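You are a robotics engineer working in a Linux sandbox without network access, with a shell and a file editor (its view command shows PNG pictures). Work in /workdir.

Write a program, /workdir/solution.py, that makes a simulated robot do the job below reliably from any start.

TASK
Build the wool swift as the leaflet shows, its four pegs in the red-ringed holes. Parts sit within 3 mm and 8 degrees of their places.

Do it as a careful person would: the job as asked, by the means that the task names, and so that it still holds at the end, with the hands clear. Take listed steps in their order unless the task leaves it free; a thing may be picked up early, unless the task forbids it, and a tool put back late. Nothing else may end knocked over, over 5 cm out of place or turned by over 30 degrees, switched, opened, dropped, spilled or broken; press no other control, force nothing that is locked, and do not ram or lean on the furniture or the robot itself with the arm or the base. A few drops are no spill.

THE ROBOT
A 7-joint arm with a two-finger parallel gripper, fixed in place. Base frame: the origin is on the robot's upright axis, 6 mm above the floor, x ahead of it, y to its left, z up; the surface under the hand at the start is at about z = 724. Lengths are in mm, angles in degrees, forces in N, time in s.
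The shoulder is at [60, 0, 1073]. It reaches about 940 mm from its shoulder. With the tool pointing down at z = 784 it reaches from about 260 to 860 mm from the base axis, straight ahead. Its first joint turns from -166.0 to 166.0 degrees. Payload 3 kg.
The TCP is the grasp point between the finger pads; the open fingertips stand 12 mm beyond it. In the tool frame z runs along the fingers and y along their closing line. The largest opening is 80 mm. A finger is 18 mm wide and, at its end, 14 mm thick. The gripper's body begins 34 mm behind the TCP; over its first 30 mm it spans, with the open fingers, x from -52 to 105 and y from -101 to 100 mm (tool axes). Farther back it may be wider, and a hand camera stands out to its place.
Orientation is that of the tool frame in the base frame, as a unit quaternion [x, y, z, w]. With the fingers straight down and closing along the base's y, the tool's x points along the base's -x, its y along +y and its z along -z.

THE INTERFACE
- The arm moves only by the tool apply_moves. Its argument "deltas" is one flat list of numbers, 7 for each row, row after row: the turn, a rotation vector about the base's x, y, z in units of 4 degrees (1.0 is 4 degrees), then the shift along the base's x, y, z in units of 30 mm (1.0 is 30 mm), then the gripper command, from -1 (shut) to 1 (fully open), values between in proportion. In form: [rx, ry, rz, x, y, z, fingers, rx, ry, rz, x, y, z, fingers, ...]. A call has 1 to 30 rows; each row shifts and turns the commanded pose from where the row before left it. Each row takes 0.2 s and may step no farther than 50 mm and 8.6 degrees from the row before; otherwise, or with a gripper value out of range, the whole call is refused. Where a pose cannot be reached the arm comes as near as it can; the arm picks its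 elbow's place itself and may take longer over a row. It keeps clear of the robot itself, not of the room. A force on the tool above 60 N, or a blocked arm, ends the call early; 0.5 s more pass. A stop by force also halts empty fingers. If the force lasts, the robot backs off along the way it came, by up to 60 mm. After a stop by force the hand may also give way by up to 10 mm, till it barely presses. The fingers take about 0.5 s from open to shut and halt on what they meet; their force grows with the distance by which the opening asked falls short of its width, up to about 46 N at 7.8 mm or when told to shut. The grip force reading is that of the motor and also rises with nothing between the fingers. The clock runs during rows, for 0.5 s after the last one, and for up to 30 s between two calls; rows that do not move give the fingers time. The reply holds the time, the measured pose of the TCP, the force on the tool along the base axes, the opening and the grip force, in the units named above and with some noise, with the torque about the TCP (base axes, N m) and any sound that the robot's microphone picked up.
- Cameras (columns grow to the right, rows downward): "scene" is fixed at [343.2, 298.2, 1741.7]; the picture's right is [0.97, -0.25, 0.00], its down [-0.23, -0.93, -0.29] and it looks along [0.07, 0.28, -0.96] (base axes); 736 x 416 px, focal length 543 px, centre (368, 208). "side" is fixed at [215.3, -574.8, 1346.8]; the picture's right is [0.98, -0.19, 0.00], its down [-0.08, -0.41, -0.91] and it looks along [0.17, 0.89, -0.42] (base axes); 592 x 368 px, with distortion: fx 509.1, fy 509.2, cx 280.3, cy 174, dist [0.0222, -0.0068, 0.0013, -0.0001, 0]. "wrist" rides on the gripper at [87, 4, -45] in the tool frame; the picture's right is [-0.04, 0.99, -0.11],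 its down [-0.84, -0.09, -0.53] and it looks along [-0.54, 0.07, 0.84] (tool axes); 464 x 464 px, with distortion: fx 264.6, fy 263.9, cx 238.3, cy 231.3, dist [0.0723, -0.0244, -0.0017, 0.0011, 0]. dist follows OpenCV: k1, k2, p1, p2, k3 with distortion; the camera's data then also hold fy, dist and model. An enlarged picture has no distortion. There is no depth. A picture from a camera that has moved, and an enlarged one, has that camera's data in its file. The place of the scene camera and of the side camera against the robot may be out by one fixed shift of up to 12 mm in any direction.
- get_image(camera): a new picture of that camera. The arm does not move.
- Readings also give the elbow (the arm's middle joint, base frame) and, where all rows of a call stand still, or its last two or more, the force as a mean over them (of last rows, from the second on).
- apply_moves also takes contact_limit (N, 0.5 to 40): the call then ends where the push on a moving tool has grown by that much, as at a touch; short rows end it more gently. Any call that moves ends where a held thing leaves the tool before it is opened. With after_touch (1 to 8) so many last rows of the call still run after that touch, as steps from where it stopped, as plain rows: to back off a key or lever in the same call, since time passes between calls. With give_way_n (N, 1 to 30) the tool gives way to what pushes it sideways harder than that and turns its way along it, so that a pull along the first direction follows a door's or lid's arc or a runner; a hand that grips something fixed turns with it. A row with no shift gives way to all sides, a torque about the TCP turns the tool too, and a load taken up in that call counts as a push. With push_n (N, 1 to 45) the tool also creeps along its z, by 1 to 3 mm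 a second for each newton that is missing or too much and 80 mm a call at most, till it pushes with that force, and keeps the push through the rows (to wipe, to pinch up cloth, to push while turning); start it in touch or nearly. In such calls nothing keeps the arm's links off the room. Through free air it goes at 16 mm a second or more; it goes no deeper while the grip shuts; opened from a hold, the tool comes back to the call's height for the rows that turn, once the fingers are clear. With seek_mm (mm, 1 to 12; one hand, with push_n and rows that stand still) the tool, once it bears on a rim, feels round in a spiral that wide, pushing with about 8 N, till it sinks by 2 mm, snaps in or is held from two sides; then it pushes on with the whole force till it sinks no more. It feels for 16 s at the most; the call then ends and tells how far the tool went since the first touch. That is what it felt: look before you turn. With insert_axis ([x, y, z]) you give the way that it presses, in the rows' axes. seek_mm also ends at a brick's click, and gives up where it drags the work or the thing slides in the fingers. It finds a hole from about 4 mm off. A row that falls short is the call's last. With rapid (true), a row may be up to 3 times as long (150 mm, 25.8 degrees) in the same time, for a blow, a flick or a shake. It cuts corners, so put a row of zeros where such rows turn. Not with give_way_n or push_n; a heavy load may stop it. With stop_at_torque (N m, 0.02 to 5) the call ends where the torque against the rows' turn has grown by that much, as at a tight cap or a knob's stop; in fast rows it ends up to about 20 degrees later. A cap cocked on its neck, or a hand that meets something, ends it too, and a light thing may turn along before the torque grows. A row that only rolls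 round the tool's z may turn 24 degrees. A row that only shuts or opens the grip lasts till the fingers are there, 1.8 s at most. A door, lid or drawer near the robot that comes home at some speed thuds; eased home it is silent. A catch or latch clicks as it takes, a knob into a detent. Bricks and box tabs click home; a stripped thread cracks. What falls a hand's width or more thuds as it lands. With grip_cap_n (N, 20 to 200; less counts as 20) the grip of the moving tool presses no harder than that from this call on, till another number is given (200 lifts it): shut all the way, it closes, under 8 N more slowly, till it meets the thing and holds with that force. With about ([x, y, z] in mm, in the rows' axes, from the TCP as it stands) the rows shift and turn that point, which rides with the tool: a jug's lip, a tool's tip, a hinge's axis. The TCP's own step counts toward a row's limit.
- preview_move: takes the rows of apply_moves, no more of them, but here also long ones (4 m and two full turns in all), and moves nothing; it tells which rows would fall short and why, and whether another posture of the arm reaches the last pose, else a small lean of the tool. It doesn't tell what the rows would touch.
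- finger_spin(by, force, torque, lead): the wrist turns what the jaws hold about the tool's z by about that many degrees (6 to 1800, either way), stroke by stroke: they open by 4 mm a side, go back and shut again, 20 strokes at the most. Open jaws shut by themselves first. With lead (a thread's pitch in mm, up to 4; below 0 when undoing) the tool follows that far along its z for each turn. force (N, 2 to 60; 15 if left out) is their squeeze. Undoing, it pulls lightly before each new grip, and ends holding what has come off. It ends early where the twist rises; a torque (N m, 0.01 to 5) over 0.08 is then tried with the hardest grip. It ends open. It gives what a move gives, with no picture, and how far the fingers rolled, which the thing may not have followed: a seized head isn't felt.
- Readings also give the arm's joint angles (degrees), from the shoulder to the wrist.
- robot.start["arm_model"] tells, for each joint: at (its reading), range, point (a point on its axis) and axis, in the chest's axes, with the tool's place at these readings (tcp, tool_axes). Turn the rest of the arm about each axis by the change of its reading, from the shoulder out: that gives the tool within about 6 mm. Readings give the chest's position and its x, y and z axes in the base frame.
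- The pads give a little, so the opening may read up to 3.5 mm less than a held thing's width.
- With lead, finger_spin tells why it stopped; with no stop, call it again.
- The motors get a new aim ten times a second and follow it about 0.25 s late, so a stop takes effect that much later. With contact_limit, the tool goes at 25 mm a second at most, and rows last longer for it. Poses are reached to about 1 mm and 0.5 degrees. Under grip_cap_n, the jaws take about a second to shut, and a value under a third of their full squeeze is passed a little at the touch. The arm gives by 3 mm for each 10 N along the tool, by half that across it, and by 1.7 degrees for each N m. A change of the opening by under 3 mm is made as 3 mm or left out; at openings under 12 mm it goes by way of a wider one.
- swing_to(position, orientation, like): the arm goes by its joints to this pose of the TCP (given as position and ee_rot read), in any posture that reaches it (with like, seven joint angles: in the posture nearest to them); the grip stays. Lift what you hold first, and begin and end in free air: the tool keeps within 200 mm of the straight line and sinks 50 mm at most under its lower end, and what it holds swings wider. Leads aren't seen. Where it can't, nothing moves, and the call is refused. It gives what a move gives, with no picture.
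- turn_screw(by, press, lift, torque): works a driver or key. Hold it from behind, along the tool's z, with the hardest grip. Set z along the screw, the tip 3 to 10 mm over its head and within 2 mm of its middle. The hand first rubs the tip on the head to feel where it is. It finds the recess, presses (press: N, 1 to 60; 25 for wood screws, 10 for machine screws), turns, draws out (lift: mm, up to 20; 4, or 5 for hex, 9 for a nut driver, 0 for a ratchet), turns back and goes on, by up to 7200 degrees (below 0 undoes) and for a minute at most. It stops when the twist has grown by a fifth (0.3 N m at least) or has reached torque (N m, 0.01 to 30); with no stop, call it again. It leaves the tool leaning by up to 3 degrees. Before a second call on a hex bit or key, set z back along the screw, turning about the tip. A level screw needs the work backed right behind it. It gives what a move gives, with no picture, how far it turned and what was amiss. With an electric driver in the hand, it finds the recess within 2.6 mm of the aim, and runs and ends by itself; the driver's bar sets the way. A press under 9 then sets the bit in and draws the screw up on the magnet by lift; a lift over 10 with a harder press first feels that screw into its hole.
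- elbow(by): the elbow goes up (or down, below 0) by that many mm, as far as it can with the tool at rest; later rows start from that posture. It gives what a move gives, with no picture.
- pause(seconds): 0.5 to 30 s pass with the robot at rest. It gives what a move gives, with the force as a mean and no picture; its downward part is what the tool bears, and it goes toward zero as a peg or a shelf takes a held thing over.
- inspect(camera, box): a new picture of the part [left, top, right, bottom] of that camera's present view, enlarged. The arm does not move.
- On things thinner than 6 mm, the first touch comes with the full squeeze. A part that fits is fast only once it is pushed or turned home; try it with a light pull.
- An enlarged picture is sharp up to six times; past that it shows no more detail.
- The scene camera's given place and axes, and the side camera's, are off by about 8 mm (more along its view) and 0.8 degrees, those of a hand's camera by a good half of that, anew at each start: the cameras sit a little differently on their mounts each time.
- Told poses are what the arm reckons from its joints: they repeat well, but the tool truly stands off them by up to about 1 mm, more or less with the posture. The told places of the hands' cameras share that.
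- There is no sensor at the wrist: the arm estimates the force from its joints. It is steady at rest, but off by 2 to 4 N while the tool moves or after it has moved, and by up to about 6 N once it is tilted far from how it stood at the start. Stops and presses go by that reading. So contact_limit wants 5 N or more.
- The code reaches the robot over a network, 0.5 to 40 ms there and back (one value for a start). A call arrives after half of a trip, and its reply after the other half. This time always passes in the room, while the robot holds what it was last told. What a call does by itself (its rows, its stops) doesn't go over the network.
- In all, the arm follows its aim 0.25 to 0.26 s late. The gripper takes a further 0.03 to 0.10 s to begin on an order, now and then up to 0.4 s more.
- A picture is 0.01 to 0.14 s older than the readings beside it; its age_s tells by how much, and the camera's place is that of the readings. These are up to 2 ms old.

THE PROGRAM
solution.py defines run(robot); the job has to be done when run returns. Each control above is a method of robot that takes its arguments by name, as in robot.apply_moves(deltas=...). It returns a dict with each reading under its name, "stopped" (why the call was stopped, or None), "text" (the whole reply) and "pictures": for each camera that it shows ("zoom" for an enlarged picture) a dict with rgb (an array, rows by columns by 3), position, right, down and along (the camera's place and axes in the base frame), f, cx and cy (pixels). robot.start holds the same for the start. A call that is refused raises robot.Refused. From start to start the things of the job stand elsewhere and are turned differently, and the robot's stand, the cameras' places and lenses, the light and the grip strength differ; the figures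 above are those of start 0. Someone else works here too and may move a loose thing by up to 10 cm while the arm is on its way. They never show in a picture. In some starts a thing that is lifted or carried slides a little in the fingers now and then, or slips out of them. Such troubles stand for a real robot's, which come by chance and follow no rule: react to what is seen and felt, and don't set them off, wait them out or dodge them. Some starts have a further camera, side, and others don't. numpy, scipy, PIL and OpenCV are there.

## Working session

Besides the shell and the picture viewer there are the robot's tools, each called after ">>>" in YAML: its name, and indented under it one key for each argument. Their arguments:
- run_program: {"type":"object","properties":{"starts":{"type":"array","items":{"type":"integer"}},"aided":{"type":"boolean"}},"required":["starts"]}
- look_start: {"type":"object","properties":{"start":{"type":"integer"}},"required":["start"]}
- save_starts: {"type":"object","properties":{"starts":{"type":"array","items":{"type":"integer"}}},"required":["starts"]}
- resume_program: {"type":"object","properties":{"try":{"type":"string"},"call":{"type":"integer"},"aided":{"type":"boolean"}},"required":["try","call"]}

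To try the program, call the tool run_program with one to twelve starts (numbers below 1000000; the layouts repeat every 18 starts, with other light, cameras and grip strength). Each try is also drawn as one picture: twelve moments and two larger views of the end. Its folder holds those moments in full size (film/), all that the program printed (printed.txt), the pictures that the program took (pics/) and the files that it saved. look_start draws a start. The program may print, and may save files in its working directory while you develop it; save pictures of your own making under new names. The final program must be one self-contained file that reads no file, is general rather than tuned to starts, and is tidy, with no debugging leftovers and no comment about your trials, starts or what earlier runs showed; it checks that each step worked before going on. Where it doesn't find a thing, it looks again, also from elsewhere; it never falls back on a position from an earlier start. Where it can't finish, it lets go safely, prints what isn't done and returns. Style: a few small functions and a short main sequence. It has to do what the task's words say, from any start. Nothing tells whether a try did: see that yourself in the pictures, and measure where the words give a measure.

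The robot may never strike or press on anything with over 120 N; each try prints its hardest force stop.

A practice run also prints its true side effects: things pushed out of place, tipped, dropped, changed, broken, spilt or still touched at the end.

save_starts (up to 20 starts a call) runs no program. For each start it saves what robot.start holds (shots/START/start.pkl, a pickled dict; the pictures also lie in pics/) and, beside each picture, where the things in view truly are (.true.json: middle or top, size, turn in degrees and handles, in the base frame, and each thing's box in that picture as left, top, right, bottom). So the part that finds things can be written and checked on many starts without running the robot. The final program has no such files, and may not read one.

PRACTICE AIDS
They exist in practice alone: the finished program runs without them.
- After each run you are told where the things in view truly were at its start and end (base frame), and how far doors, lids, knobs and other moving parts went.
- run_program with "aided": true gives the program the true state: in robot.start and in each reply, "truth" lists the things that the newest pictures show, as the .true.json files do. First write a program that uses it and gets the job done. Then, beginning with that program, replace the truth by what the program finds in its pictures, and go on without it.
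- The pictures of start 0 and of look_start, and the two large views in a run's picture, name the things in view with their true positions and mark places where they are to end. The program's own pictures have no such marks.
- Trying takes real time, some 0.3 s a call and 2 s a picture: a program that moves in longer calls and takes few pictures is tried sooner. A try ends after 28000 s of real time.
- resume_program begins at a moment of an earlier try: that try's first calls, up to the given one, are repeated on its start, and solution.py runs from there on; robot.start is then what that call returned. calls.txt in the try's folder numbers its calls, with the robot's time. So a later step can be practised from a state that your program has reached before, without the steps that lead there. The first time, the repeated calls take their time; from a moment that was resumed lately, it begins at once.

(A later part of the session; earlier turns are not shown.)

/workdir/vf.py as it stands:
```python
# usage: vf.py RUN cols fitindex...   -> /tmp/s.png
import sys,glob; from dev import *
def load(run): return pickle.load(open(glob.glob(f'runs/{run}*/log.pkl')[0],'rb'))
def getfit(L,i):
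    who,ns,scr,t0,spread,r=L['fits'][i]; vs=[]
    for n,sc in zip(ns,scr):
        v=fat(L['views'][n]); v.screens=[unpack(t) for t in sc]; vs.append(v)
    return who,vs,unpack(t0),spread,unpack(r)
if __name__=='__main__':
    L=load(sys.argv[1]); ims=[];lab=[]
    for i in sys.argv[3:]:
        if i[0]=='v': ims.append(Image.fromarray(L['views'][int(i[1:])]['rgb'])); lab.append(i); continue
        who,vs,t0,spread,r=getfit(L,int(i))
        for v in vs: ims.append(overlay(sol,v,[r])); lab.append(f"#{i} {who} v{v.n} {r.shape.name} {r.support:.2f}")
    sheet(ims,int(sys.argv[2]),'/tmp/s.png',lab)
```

View /workdir/runs/013_start0/film.png

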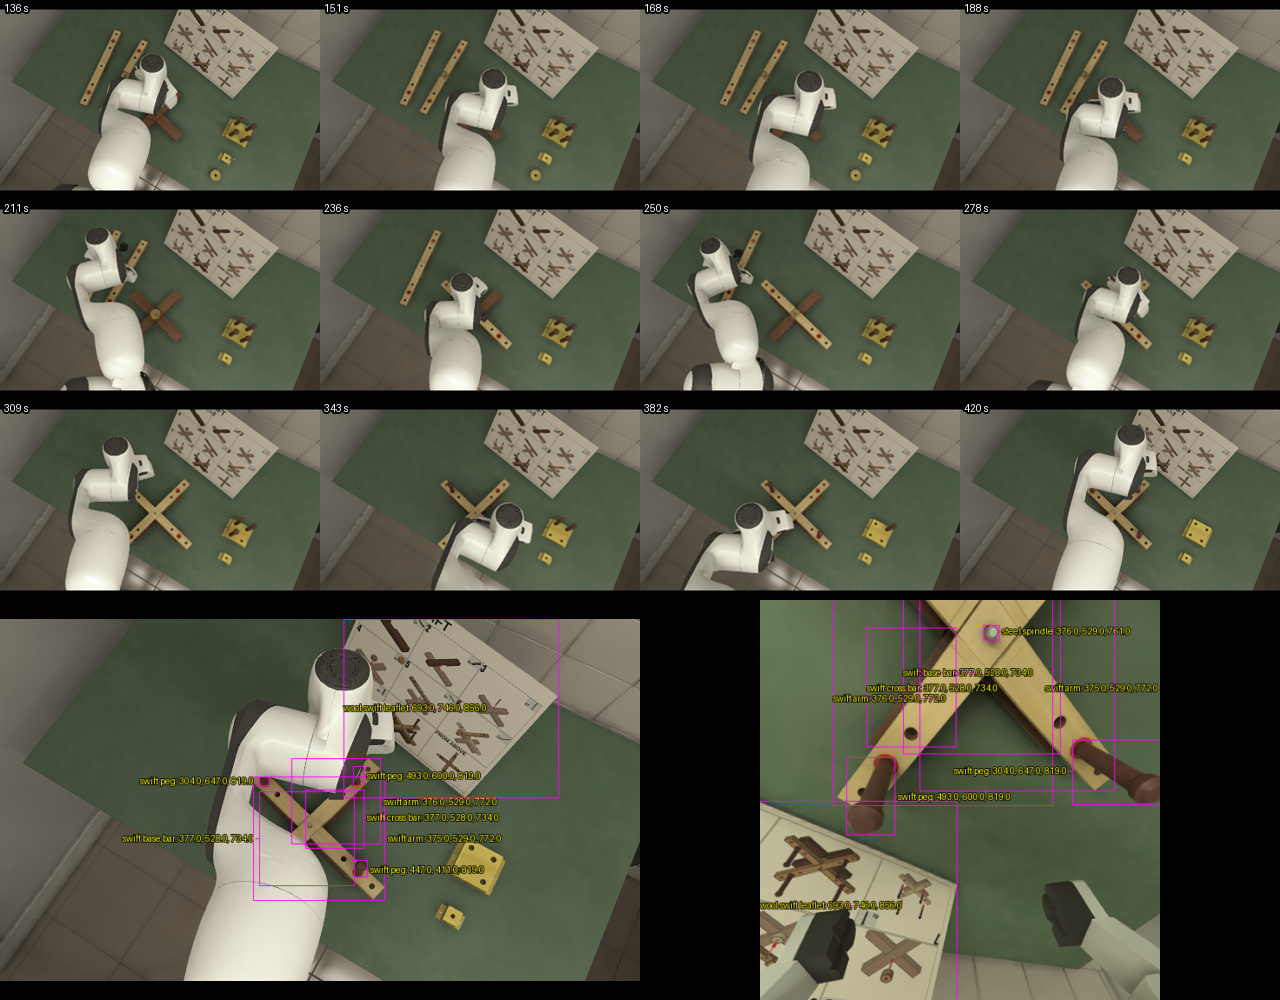

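```bash
cd /workdir && grep -v 'truth' runs/013_start0/printed.txt | sed 's/ apply / /; s/j=\[.*\]//' | cut -c1-165 | sed -n '1,150p'
```

```text
== call 93: step 2 spindle
      [94] t=139.0  n=12 p=[632.8, 270.5, 844.5] e=[ 0.7 -0.7  0. ] F=[0.8, -1.0, 0.1] w=80.0   
   fit#0 sight [95] spindle p=[633.01 271.4  726.78] yaw=0.0 tilt=0.0 sup=0.69 d=[ 0.87  0.18 -0.01] [0. 0. 0.]
      [96] t=140.4  n=2 p=[632.8, 270.6, 844.5] e=[ 0.7 -0.6  0. ] F=[1.3, -0.3, -0.2] w=21.0   
      [97] t=141.3  n=2 p=[633.3, 270.8, 811.4] e=[ 0.9 -1.2 -0.1] F=[-1.0, 1.1, 0.2] w=21.0   
      [98] t=143.5 {'contact_limit': 10} n=8 p=[633.5, 272.5, 785.0] e=[ 1.4 -0.1  0.5] F=[-0.6, 0.3, 0.2] w=21.0   
      [99] t=144.6  n=2 p=[633.6, 272.6, 785.1] e=[ 1.5 -0.   0.6] F=[-0.5, 0.3, 0.3] w=7.8   
      [100] t=146.7 {'contact_limit': 20} n=7 p=[632.8, 271.7, 819.3] e=[1.3 0.3 0.4] F=[0.3, -0.2, 0.2] w=7.8   
   fit#1 regard_held [101] spindle p=[632.81 271.32 760.99] yaw=44.8 tilt=0.1 sup=0.70 d=[-0.   -0.27  0.07] [ 0.01 -0.   -0.  ]
   fit#2 regard_held [101] spindle p=[631.76 270.2  761.53] yaw=44.8 tilt=0.4 sup=0.70 d=[-1.54 -0.32  0.61] [-0.08  0.25 -0.  ]
      [102] t=147.8  n=2 p=[632.5, 270.5, 827.8] e=[ 1.  -0.9  0.4] F=[0.4, -0.1, -2.2] w=7.8   
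      [103] t=151.1  n=14 p=[445.0, 535.4, 828.2] e=[1.1 0.7 0.8] F=[0.0, 0.5, 0.3] w=7.8   
      [104] t=152.0  n=2 p=[445.1, 533.0, 817.8] e=[ 1.3 -0.1  0.9] F=[0.1, 1.3, -0.2] w=7.8   
      [106] t=154.0  n=7 p=[318.8, 564.5, 817.4] e=[ 1.5 -0.1  0.5] F=[-0.8, -0.5, 0.3] w=7.8   
   fit#3 refit [105, 107] cross bar p=[377.43 530.05 723.83] yaw=31.3 tilt=0.2 sup=0.99 d=[-0.3  -0.03 -0.07] [-0.18  0.07 -0.11]
      [108] t=155.5  n=4 p=[377.0, 529.6, 822.1] e=[ 1.4 -0.6  0.9] F=[-0.3, 1.1, -1.0] w=7.8   
   fit#4 regard_held [109] spindle p=[377.02 528.94 763.84] yaw=76.1 tilt=0.5 sup=0.87 d=[-0.01  0.11 -0.02] [ 0. -0.  0.]
   fit#5 regard_held [109] spindle p=[376.42 526.83 765.44] yaw=76.1 tilt=0.9 sup=0.97 d=[-2.21  0.18  1.56] [ 0.02 -1.39 -0.  ]
      [110] t=156.7  n=3 p=[377.4, 530.6, 805.3] e=[ 1.5 -0.1  0.4] F=[0.1, 0.9, 0.0] w=7.8   
      [111] t=157.6  n=2 p=[377.3, 530.6, 805.6] e=[1.5 0.3 0.4] F=[0.3, 0.8, 0.0] w=7.8   
      [112] t=158.5  n=2 p=[377.3, 530.6, 805.5] e=[1.6 0.7 0.1] F=[0.1, 0.9, -0.1] w=7.8   
      [113] t=159.5  n=2 p=[377.0, 529.8, 806.5] e=[1.4 0.3 0.9] F=[0.4, 0.7, -0.3] w=7.8   
      [114] t=162.6 {'contact_limit': 7} n=13 p=[377.6, 529.1, 784.3] e=[ 2.  -0.4  2.1] F=[-0.3, 0.1, 2.4] w=7.8   
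      [115] t=163.5  n=2 p=[377.1, 529.0, 783.1] e=[ 1.5 -0.5  0.9] F=[-1.0, 0.6, 1.2] w=20.8   
      [116] t=165.4  n=7 p=[376.6, 529.7, 813.4] e=[1.  0.2 1.2] F=[0.0, -0.3, 0.3] w=20.8   
      [117] t=166.8  n=2 p=[376.6, 529.7, 813.4] e=[1.  0.2 1.2] F=[0.1, -0.6, 0.4] w=79.8   
      [118] t=167.9  n=3 p=[426.7, 517.7, 865.5] e=[ 1.9 -0.4  1.6] F=[-0.1, 0.3, 0.2] w=79.8   
      [120] t=169.4  n=4 p=[328.0, 542.5, 865.0] e=[1.2 0.2 1.5] F=[0.5, 1.6, 0.0] w=79.8   
   fit#6 fit_in [119, 121] spindle p=[376.78 527.75 726.62] yaw=76.1 tilt=0.2 sup=0.80 d=[-1.68  0.78 -0.22] [ 0.04 -0.2   0.  ]
== call 121: step 3 spacer disc
      [122] t=172.3  n=11 p=[553.0, 228.2, 806.5] e=[1.  0.1 0.8] F=[0.0, 0.9, 0.2] w=79.8   
   fit#7 sight [123] spacer disc p=[552.95 227.68 724.63] yaw=0.0 tilt=0.0 sup=0.99 d=[-0.27 -0.58  0.03] [0. 0. 0.]
      [124] t=173.6  n=2 p=[552.9, 228.4, 806.5] e=[0.9 0.3 0.8] F=[0.2, 1.4, -0.2] w=55.6   
      [125] t=174.7  n=3 p=[553.7, 227.8, 762.6] e=[1.6 0.4 1.2] F=[-1.4, 1.0, -0.3] w=55.6   
      [126] t=176.2 {'contact_limit': 10} n=5 p=[552.2, 227.7, 747.4] e=[0.9 0.5 1.3] F=[1.1, 1.3, 0.4] w=55.6   
      [127] t=177.3  n=2 p=[552.2, 227.7, 747.4] e=[0.9 0.5 1.3] F=[1.4, 1.4, 0.1] w=42.2   
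      [128] t=179.4 {'contact_limit': 20} n=7 p=[552.8, 227.7, 782.4] e=[0.7 0.5 1.5] F=[-0.6, 0.8, 0.6] w=42.2   
   fit#8 regard_held [129] spacer disc p=[552.99 227.39 759.46] yaw=45.2 tilt=0.3 sup=0.76 d=[ 0.12 -0.15 -0.25] [0.01 0.06 0.  ]
   fit#9 regard_held [129] spacer disc p=[553.22 227.6  759.27] yaw=45.2 tilt=0.2 sup=0.76 d=[ 0.43 -0.17 -0.43] [ 0.02 -0.06 -0.  ]
      [130] t=183.1  n=15 p=[444.7, 534.4, 832.3] e=[0.4 1.2 1.2] F=[0.7, 0.4, -0.1] w=42.2   
      [132] t=185.1  n=7 p=[319.0, 564.6, 832.5] e=[0.7 1.5 1.1] F=[0.3, 0.6, 0.3] w=42.2   
   fit#10 refit [131, 133] cross bar p=[376.48 527.55 724.09] yaw=31.2 tilt=0.1 sup=0.94 d=[-2.11 -1.64  0.26] [ 0.31 -0.08 -0.07]
   fit#11 refit [131, 133] spindle p=[376.5  527.45 726.84] yaw=76.1 tilt=0.0 sup=0.92 d=[-2.04  0.97  0.  ] [0. 0. 0.]
      [134] t=186.6  n=4 p=[376.1, 526.6, 836.3] e=[0.5 0.8 0.9] F=[0.2, 0.5, -0.5] w=42.2   
   fit#12 regard_held [135] spacer disc p=[376.28 526.6  812.92] yaw=76.2 tilt=0.3 sup=0.76 d=[ 0.07 -0.   -0.05] [-0.    0.02 -0.  ]
   fit#13 regard_held [135] spacer disc p=[376.34 526.81 812.79] yaw=76.2 tilt=0.2 sup=0.76 d=[ 0.29 -0.01 -0.18] [ 0.01 -0.15  0.  ]
      [136] t=187.8  n=3 p=[376.1, 528.0, 821.1] e=[0.3 1.5 1.4] F=[0.2, 1.0, 0.2] w=42.2   
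      [137] t=188.7  n=2 p=[377.1, 527.6, 820.9] e=[1.2 1.6 1.5] F=[-0.5, 1.4, 0.2] w=42.2   
      [138] t=189.7  n=2 p=[375.8, 527.0, 819.8] e=[0.5 1.2 0.7] F=[0.8, 0.6, 0.3] w=42.2   
      [139] t=190.6  n=2 p=[375.9, 526.9, 820.9] e=[0.3 0.9 1.2] F=[1.0, 0.8, -0.4] w=42.2   
      [140] t=191.5  n=2 p=[377.2, 527.3, 820.7] e=[1.4 1.  1.2] F=[0.5, 0.2, -0.3] w=42.2   
      [141] t=192.4  n=2 p=[376.1, 527.8, 820.8] e=[1.  1.5 1.4] F=[0.4, 0.5, -0.5] w=42.2   
      [142] t=198.9 {'contact_limit': 7} n=30 p=[376.1, 527.6, 767.2] e=[1.  1.3 4. ] F=[-0.7, 0.3, 5.1] w=42.2   
      [143] t=200.3  n=2 p=[376.2, 527.6, 767.2] e=[1.1 1.3 4. ] F=[0.1, 1.1, 1.8] w=56.3   
      [144] t=202.2  n=7 p=[375.9, 527.9, 795.2] e=[0.8 1.6 2. ] F=[1.2, 0.6, -1.0] w=56.3   
      [145] t=203.3  n=2 p=[375.9, 527.9, 795.2] e=[0.8 1.6 2. ] F=[1.1, 0.8, -1.1] w=80.0   
      [146] t=204.5  n=3 p=[425.3, 514.7, 846.9] e=[1.2 0.9 2.3] F=[-0.4, -0.1, 0.0] w=80.0   
      [148] t=205.8  n=4 p=[327.5, 539.4, 846.3] e=[1.  1.2 2.1] F=[0.0, 0.0, 0.9] w=80.0   
   fit#14 fit_in [147, 149] spacer disc p=[376.36 528.18 743.69] yaw=76.4 tilt=0.5 sup=0.99 d=[0.46 0.08 0.17] [-0.04 -0.53 -0.  ]
== call 149: step 4 lower arm
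      [150] t=210.9  n=22 p=[256.1, 713.9, 848.2] e=[0.5 2.4 1.8] F=[0.7, -0.4, 1.5] w=80.0   
   fit#15 sight [151] lower arm p=[283.83 744.44 723.75] yaw=49.3 tilt=0.0 sup=0.99 d=[-0.14  0.03  0.31] [0.   0.   0.05]
      [152] t=212.1  n=2 p=[255.9, 713.9, 848.1] e=[0.3 2.4 1.7] F=[0.5, -0.4, 1.6] w=46.0   
      [153] t=213.4  n=4 p=[256.5, 712.6, 760.2] e=[0.3 2.4 2.5] F=[-0.3, 1.7, 0.1] w=46.0   
      [154] t=215.4 {'contact_limit': 10} n=7 p=[256.4, 713.1, 738.1] e=[0.3 2.9 1.8] F=[-0.4, 0.8, 0.4] w=46.0   
      [155] t=216.5  n=2 p=[256.5, 713.0, 738.1] e=[0.4 2.8 1.8] F=[-0.7, 0.5, 0.8] w=33.0   
      [156] t=218.6 {'contact_limit': 20} n=7 p=[256.5, 712.2, 773.6] e=[0.4 2.4 1.7] F=[0.0, 0.2, -1.9] w=33.0   
   fit#16 regard_held [157] lower arm p=[283.96 743.86 759.05] yaw=48.8 tilt=0.2 sup=0.96 d=[ 0.17 -0.04 -0.32] [0.02 0.18 0.08]
   fit#17 regard_held [157] lower arm p=[283.95 743.85 759.03] yaw=48.7 tilt=0.3 sup=0.97 d=[ 0.16 -0.03 -0.34] [-0.16  0.14  0.  ]
      [158] t=222.5  n=16 p=[401.4, 615.9, 824.9] e=[1.5 1.9 2.7] F=[-0.8, -0.3, -0.4] w=33.0   
      [160] t=224.5  n=7 p=[288.9, 547.9, 824.5] e=[0.8 1.5 3.1] F=[-1.0, 0.6, -0.9] w=33.0   
   fit#18 refit [159, 161] cross bar p=[376.43 527.64 723.73] yaw=31.2 tilt=0.5 sup=0.99 d=[ 0.    0.1  -0.36] [ 0.22 -0.31  0.  ]
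   fit#19 refit [159, 161] spindle p=[376.65 528.18 726.84] yaw=76.1 tilt=0.0 sup=0.88 d=[0.74 0.03 0.  ] [0. 0. 0.]
      [162] t=225.9  n=4 p=[354.7, 564.0, 827.4] e=[0.6 1.6 2.5] F=[-0.9, 1.0, 0.2] w=33.0   
   fit#20 regard_held [163] lower arm p=[376.87 528.14 812.94] yaw=-58.8 tilt=0.3 sup=0.96 d=[ 0.04  0.   -0.01] [-0.04  0.01  0.02]
   fit#21 regard_held [163] lower arm p=[376.87 528.15 812.94] yaw=-58.8 tilt=0.3 sup=0.95 d=[ 0.04  0.01 -0.02] [-0.07  0.    0.  ]
      [164] t=227.1  n=3 p=[355.2, 564.1, 812.7] e=[1.  1.7 3.1] F=[-0.2, 1.0, 0.0] w=33.0   
      [165] t=228.0  n=2 p=[355.4, 564.3, 811.9] e=[1.5 2.  2.8] F=[-0.4, 0.9, -0.1] w=33.0   
      [166] t=228.9  n=2 p=[354.0, 563.6, 811.6] e=[0.5 1.5 2.4] F=[-0.1, 0.0, -0.8] w=33.0   
      [167] t=229.9  n=2 p=[355.2, 564.0, 812.2] e=[1.1 1.6 2.8] F=[-1.0, 0.2, -0.9] w=33.0   
      [168] t=230.8  n=2 p=[355.3, 564.0, 812.4] e=[1.5 1.6 3.1] F=[-1.0, 0.2, -1.0] w=33.0   
      [169] t=231.7  n=2 p=[354.4, 564.4, 812.1] e=[1.  2.1 3.1] F=[-1.3, 0.9, -0.7] w=33.0   
      [170] t=236.2 {'contact_limit': 7} n=20 p=[354.5, 564.8, 777.6] e=[1.1 2.5 5. ] F=[-0.2, 0.4, 1.6] w=33.0   
      [171] t=237.4  n=2 p=[354.5, 564.0, 775.5] e=[1.1 1.7 2.9] F=[-0.2, -0.1, 0.1] w=46.0   
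      [172] t=239.3  n=7 p=[354.6, 564.2, 805.5] e=[1.2 1.9 2.9] F=[0.2, 0.5, -0.3] w=46.0   
      [173] t=240.4  n=2 p=[354.6, 564.2, 805.4] e=[1.2 1.9 2.8] F=[0.3, 0.5, -0.4] w=80.0   
      [174] t=241.5  n=3 p=[397.4, 589.6, 858.1] e=[1.1 1.4 3.3] F=[0.3, -0.8, -0.5] w=80.0   
      [176] t=242.9  n=4 p=[312.1, 538.2, 857.2] e=[1.  1.7 2.8] F=[-0.8, 0.0, 0.0] w=80.0   
   fit#22 fit_in [175, 177] lower arm p=[376.36 528.71 763.25] yaw=-58.8 tilt=0.1 sup=0.98 d=[ 0.22 -0.14  0.12] [ 0.05 -0.04 -0.03]
== call 177: step 5 upper arm
      [178] t=247.0  n=17 p=[148.6, 758.5, 849.1] e=[1.3 1.5 3.4] F=[0.7, -0.1, 0.3] w=80.0   
   fit#23 sight [179] upper arm p=[187.5  816.3  723.82] yaw=56.0 tilt=0.0 sup=0.99 d=[-0.32 -0.31  0.37] [0.   0.   0.01]
      [180] t=248.2  n=2 p=[149.0, 758.4, 849.2] e=[1.7 1.4 3.5] F=[0.8, 0.1, 0.4] w=46.0   
      [181] t=249.5  n=4 p=[148.1, 759.3, 759.8] e=[1.5 2.5 3.9] F=[1.0, 0.5, 0.8] w=46.0   
      [182] t=251.4 {'contact_limit': 10} n=7 p=[148.4, 758.1, 738.6] e=[1.5 2.3 3.6] F=[0.3, 0.3, 0.3] w=46.0   
      [183] t=252.6  n=2 p=[148.5, 758.0, 738.7] e=[1.6 2.2 3.7] F=[0.2, 0.2, 0.2] w=33.2   
      [184] t=254.7 {'contact_limit': 20} n=7 p=[148.8, 757.3, 774.5] e=[2.1 1.2 4.4] F=[-1.1, 0.6, -1.9] w=33.2   
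   fit#24 regard_held [185] upper arm p=[188.43 814.96 759.07] yaw=55.6 tilt=0.4 sup=0.82 d=[ 0.05 -0.15 -0.37] [-0.05  0.26  0.11]
   fit#25 regard_held [185] upper arm p=[188.44 814.97 759.08] yaw=55.5 tilt=0.4 sup=0.85 d=[ 0.05 -0.14 -0.36] [0.02 0.26 0.  ]
      [186] t=256.5  n=4 p=[148.1, 757.4, 824.4] e=[1.4 1.3 4.3] F=[0.7, 0.4, -1.5] w=33.2   
      [187] t=262.8  n=29 p=[486.7, 522.2, 825.0] e=[-0.2  2.2  4.9] F=[0.4, 1.3, -1.4] w=33.2   
      [189] t=264.8  n=7 p=[420.4, 632.9, 823.7] e=[-0.1  3.   4.3] F=[0.4, -0.1, -0.2] w=33.2   
   fit#26 refit [188, 190] lower arm p=[376.47 529.   763.1 ] yaw=-58.8 tilt=0.2 sup=0.96 d=[ 0.03  0.11 -0.03] [-0.11  0.1  -0.06]
   fit#27 refit [188, 190] spindle p=[376.26 528.81 726.84] yaw=76.1 tilt=0.0 sup=0.86 d=[0.52 0.53 0.  ] [0. 0. 0.]
      [191] t=266.2  n=4 p=[436.5, 565.2, 827.8] e=[0.1 2.9 3.6] F=[-0.5, 1.0, -0.7] w=33.2   
   fit#28 regard_held [192] upper arm p=[376.26 528.52 812.97] yaw=-148.7 tilt=0.5 sup=0.71 d=[ 0.26  0.05 -0.08] [-0.3   0.11  0.06]
   fit#29 regard_held [192] upper arm p=[376.25 528.53 812.97] yaw=-148.7 tilt=0.5 sup=0.71 d=[ 0.26  0.04 -0.08] [-0.29  0.1   0.  ]
      [193] t=267.5  n=3 p=[436.3, 564.6, 812.9] e=[-0.2  2.1  4.1] F=[-0.2, 1.0, -1.1] w=33.2   
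      [194] t=268.4  n=2 p=[436.6, 566.0, 812.2] e=[0.  2.7 3.8] F=[-1.0, 0.5, -1.1] w=33.2   
      [195] t=269.3  n=2 p=[436.7, 566.0, 812.4] e=[0.2 2.9 4.1] F=[-1.1, 0.5, -0.9] w=33.2   
      [196] t=270.2  n=2 p=[436.7, 566.0, 812.3] e=[0.4 3.1 4.2] F=[-1.1, 0.7, -1.0] w=33.2   
      [197] t=271.1  n=2 p=[436.7, 566.0, 812.4] e=[0.6 3.3 4.5] F=[-1.1, 0.4, -0.9] w=33.2   
      [198] t=272.1  n=2 p=[435.5, 565.0, 812.3] e=[-0.5  2.5  4.6] F=[-0.7, 0.2, -0.6] w=33.2   
      [199] t=276.6 {'contact_limit': 7} n=20 p=[436.0, 565.0, 777.4] e=[0.  2.5 6. ] F=[-0.6, 0.4, 3.7] w=33.2   
      [200] t=277.7  n=2 p=[436.0, 564.9, 776.1] e=[0.  2.4 4.7] F=[-1.0, 0.7, 0.6] w=46.2   
      [201] t=279.6  n=7 p=[435.8, 565.1, 805.9] e=[-0.2  2.6  4.5] F=[-0.2, 1.0, -0.4] w=46.2   
      [202] t=280.8  n=2 p=[435.8, 565.1, 805.9] e=[-0.2  2.6  4.5] F=[-0.2, 1.0, -0.4] w=80.0   
      [203] t=281.9  n=3 p=[462.9, 522.5, 858.4] e=[0.2 2.4 4.6] F=[-0.7, 0.4, -0.1] w=80.0   
      [205] t=283.4  n=4 p=[409.9, 608.4, 857.9] e=[-0.5  2.6  4.8] F=[0.4, -0.2, -0.1] w=80.0   
   fit#30 fit_in [204, 206] upper arm p=[376.83 528.57 762.52] yaw=-148.7 tilt=0.1 sup=0.99 d=[-1.16  0.05 -0.62] [-0.11  0.03 -0.16]
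== call 206: step 6 peg
      [207] t=286.9  n=12 p=[700.4, 333.2, 887.6] e=[0.4 2.6 5.2] F=[0.7, 0.0, 0.0] w=80.0   
   fit#31 sight [208] peg p=[699.44 333.09 728.13] yaw=0.0 tilt=0.0 sup=0.99 d=[-0.1  -0.17 -0.12] [0. 0. 0.]
      [209] t=288.5  n=2 p=[700.2, 333.5, 887.5] e=[0.2 2.9 5.1] F=[0.9, 0.1, 0.0] w=34.9   
      [210] t=289.4  n=2 p=[698.7, 332.7, 852.9] e=[-0.5  2.5  5. ] F=[0.2, 1.6, 0.8] w=34.9   
      [211] t=291.5 {'contact_limit': 10} n=8 p=[699.9, 334.0, 827.5] e=[-0.1  3.4  5.4] F=[0.7, 1.1, 1.1] w=34.9   
      [212] t=292.6  n=2 p=[699.9, 334.0, 827.5] e=[-0.1  3.4  5.4] F=[0.6, 2.0, 1.2] w=20.2   
      [213] t=294.8 {'contact_limit': 20} n=7 p=[699.1, 332.0, 861.8] e=[-0.4  2.3  5.2] F=[0.8, 0.9, 0.2] w=20.2   
   fit#32 regard_held [214] peg p=[698.16 332.   762.65] yaw=-0.2 tilt=0.4 sup=0.80 d=[ 0.   -0.68  0.13] [-0.19  0.    0.  ]
   fit#33 regard_held [214] peg p=[699.08 331.27 762.46] yaw=-0.2 tilt=0.6 sup=0.93 d=[ 0.92 -1.41 -0.05] [-0.72 -0.3  -0.  ]
      [215] t=297.1  n=5 p=[698.5, 332.2, 951.7] e=[-1.   2.5  5.1] F=[-0.3, 0.6, 0.5] w=20.2   
      [216] t=301.6  n=20 p=[369.9, 668.4, 951.7] e=[-1.1  2.5  5. ] F=[-0.1, 1.2, 0.1] w=20.2   
      [217] t=302.9  n=4 p=[370.4, 668.8, 896.2] e=[-0.7  2.9  5.4] F=[-1.0, 1.5, 0.5] w=20.2   
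      [219] t=304.9  n=7 p=[240.4, 665.3, 895.9] e=[-0.4  2.8  5.1] F=[0.0, 0.7, 0.7] w=20.2   
   fit#34 refit [218, 220] lower arm p=[375.59 529.18 762.34] yaw=-58.6 tilt=0.2 sup=0.92 d=[-0.6  -0.66 -0.77] [0.09 0.07 0.24]
      [221] t=306.4  n=4 p=[303.9, 645.5, 899.9] e=[-0.4  2.2  5.3] F=[-0.7, 1.2, -1.3] w=20.2   
   fit#35 regard_held [222] peg p=[303.97 645.24 800.62] yaw=91.4 tilt=0.2 sup=0.87 d=[ 0.01 -0.3  -0.02] [-0.25  0.01 -0.  ]
   fit#36 regard_held [222] peg p=[304.23 646.17 800.43] yaw=91.4 tilt=0.2 sup=0.93 d=[ 0.94 -0.59 -0.2 ] [-0.46 -0.28 -0.  ]
      [223] t=307.6  n=3 p=[304.4, 646.4, 883.8] e=[0.  2.5 5.4] F=[-0.6, 1.0, -0.1] w=20.2   
      [224] t=308.5  n=2 p=[303.3, 646.7, 883.6] e=[-0.7  2.9  5.3] F=[-1.4, 1.5, -0.4] w=20.2   
      [225] t=309.5  n=2 p=[303.3, 646.7, 883.6] e=[-1.1  3.1  5.3] F=[-1.4, 1.4, -0.4] w=20.2   
      [226] t=310.4  n=2 p=[304.3, 646.4, 883.6] e=[-0.5  3.1  5.2] F=[-1.2, 1.2, 0.3] w=20.2   
      [227] t=311.3  n=2 p=[304.3, 646.4, 883.6] e=[-0.3  3.1  5.2] F=[-0.9, 1.2, 0.2] w=20.2   
      [228] t=312.2  n=2 p=[304.3, 646.4, 883.6] e=[0.  3.2 5.1] F=[-0.9, 1.3, 0.2] w=20.2   
      [229] t=314.9 {'contact_limit': 7} n=11 p=[304.3, 645.9, 864.3] e=[0.  2.7 5.5] F=[0.8, 0.7, 0.9] w=20.2   
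      [230] t=316.1  n=2 p=[304.1, 646.0, 864.1] e=[-0.2  2.8  5.3] F=[1.5, -0.2, 0.6] w=35.3   
      [231] t=318.0  n=7 p=[304.1, 645.5, 894.1] e=[-0.2  2.3  5.3] F=[-0.1, 1.6, 0.3] w=35.3   
      [232] t=319.3  n=2 p=[304.0, 645.5, 894.0] e=[-0.3  2.3  5.2] F=[0.2, 1.7, 0.2] w=80.0   
      [233] t=320.4  n=3 p=[354.3, 648.2, 943.4] e=[0.  3.2 5.1] F=[0.1, 0.5, 0.0] w=80.0   
      [235] t=321.8  n=4 p=[253.7, 644.9, 944.4] e=[-0.3  3.2  5. ] F=[0.2, 0.6, 1.4] w=80.0   
```

```bash
cd /workdir && python3 vf.py 013_start0 4 13 19 29 36 34 57; cp /tmp/s.png /tmp/p.png; grep 'fit#' runs/013_start0/printed.txt | tail -22 | cut -c1-150
```

```text
   fit#37 fit_in [234, 236] peg p=[304.23 646.28 765.76] yaw=91.5 tilt=0.1 sup=0.97 d=[0.36 0.21 1.04] [ 0.09 -0.01  0.  ]
   fit#38 sight [238] peg p=[662.87 368.58 728.31] yaw=0.0 tilt=0.0 sup=0.98 d=[ 0.18 -0.03 -0.05] [0. 0. 0.]
   fit#39 regard_held [244] peg p=[662.59 368.58 764.69] yaw=45.1 tilt=0.1 sup=0.94 d=[ 0.  -0.3 -0.4] [-0.08  0.01  0.  ]
   fit#40 regard_held [244] peg p=[662.63 368.54 764.54] yaw=45.1 tilt=0.3 sup=0.93 d=[ 0.01 -0.35 -0.55] [-0.11  0.26 -0.  ]
   fit#41 refit [246, 248] lower arm p=[376.06 528.19 763.24] yaw=-58.7 tilt=0.1 sup=0.99 d=[ 1.08 -0.12  0.9 ] [-0.1  -0.16 -0.1 ]
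   fit#42 regard_held [250] peg p=[446.92 409.42 800.99] yaw=61.2 tilt=0.5 sup=0.92 d=[-0.    0.02 -0.01] [-0.01  0.   -0.  ]
   fit#43 regard_held [250] peg p=[446.89 409.37 800.97] yaw=61.2 tilt=0.6 sup=0.92 d=[-0.06  0.02 -0.04] [-0.    0.08 -0.  ]
   fit#44 fit_in [261, 263] peg p=[447.32 410.88 765.41] yaw=61.2 tilt=0.0 sup=0.97 d=[0.15 0.23 0.25] [-0.02 -0.04 -0.  ]
   fit#45 sight [265] peg p=[700.31 407.58 728.18] yaw=0.0 tilt=0.0 sup=0.99 d=[ 0.19  0.04 -0.13] [0. 0. 0.]
   fit#46 regard_held [271] peg p=[699.85 407.79 762.57] yaw=134.9 tilt=0.2 sup=0.85 d=[ 0.01  0.3  -0.01] [ 0.17  0.01 -0.  ]
   fit#47 regard_held [271] peg p=[699.42 408.   762.31] yaw=134.9 tilt=0.3 sup=0.87 d=[ 0.47  0.45 -0.27] [0.32 0.1  0.  ]
   fit#48 refit [275, 277] upper arm p=[375.34 527.77 763.33] yaw=-148.8 tilt=0.1 sup=0.96 d=[ 0.52 -0.05  0.2 ] [ 0.1   0.1  -0.26]
   fit#49 regard_held [279] peg p=[257.98 456.75 800.4 ] yaw=91.3 tilt=0.4 sup=0.92 d=[ 0.02 -0.03 -0.04] [ 0.07 -0.   -0.  ]
   fit#50 regard_held [279] peg p=[257.97 457.03 800.4 ] yaw=91.3 tilt=0.3 sup=0.93 d=[ 0.29 -0.02 -0.04] [ 0.08 -0.18  0.  ]
   fit#51 fit_in [287, 289] peg p=[257.6  456.97 764.93] yaw=91.5 tilt=0.1 sup=0.96 d=[ 0.21 -0.27 -0.11] [ 0.  -0.1  0. ]
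   fit#52 sight [291] peg p=[737.   372.03 728.09] yaw=0.0 tilt=0.0 sup=0.99 d=[ 0.05 -0.17 -0.1 ] [0. 0. 0.]
   fit#53 regard_held [297] peg p=[737.67 370.18 762.5 ] yaw=45.1 tilt=0.6 sup=0.92 d=[-0.01 -0.71  0.11] [-0.26  0.   -0.  ]
   fit#54 regard_held [297] peg p=[737.56 369.72 762.44] yaw=45.1 tilt=0.9 sup=0.93 d=[-0.41 -0.97  0.05] [-0.46  0.36 -0.  ]
   fit#55 refit [300, 302] upper arm p=[376.31 528.73 763.38] yaw=-148.7 tilt=0.8 sup=0.89 d=[-1.32 -0.32  0.05] [-0.88 -0.21  0.1 ]
   fit#56 regard_held [304] peg p=[494.51 598.86 800.97] yaw=76.4 tilt=0.7 sup=0.94 d=[-0.01 -0.15 -0.01] [-0.13  0.    0.  ]
   fit#57 regard_held [304] peg p=[494.5  598.54 800.96] yaw=76.4 tilt=0.5 sup=0.92 d=[-0.33 -0.22 -0.02] [-0.18  0.21 -0.  ]
   fit#58 fit_in [316, 318] peg p=[493.08 599.63 765.49] yaw=75.9 tilt=0.1 sup=0.98 d=[-0.73  1.29  0.4 ] [0.05 0.02 0.  ]
```

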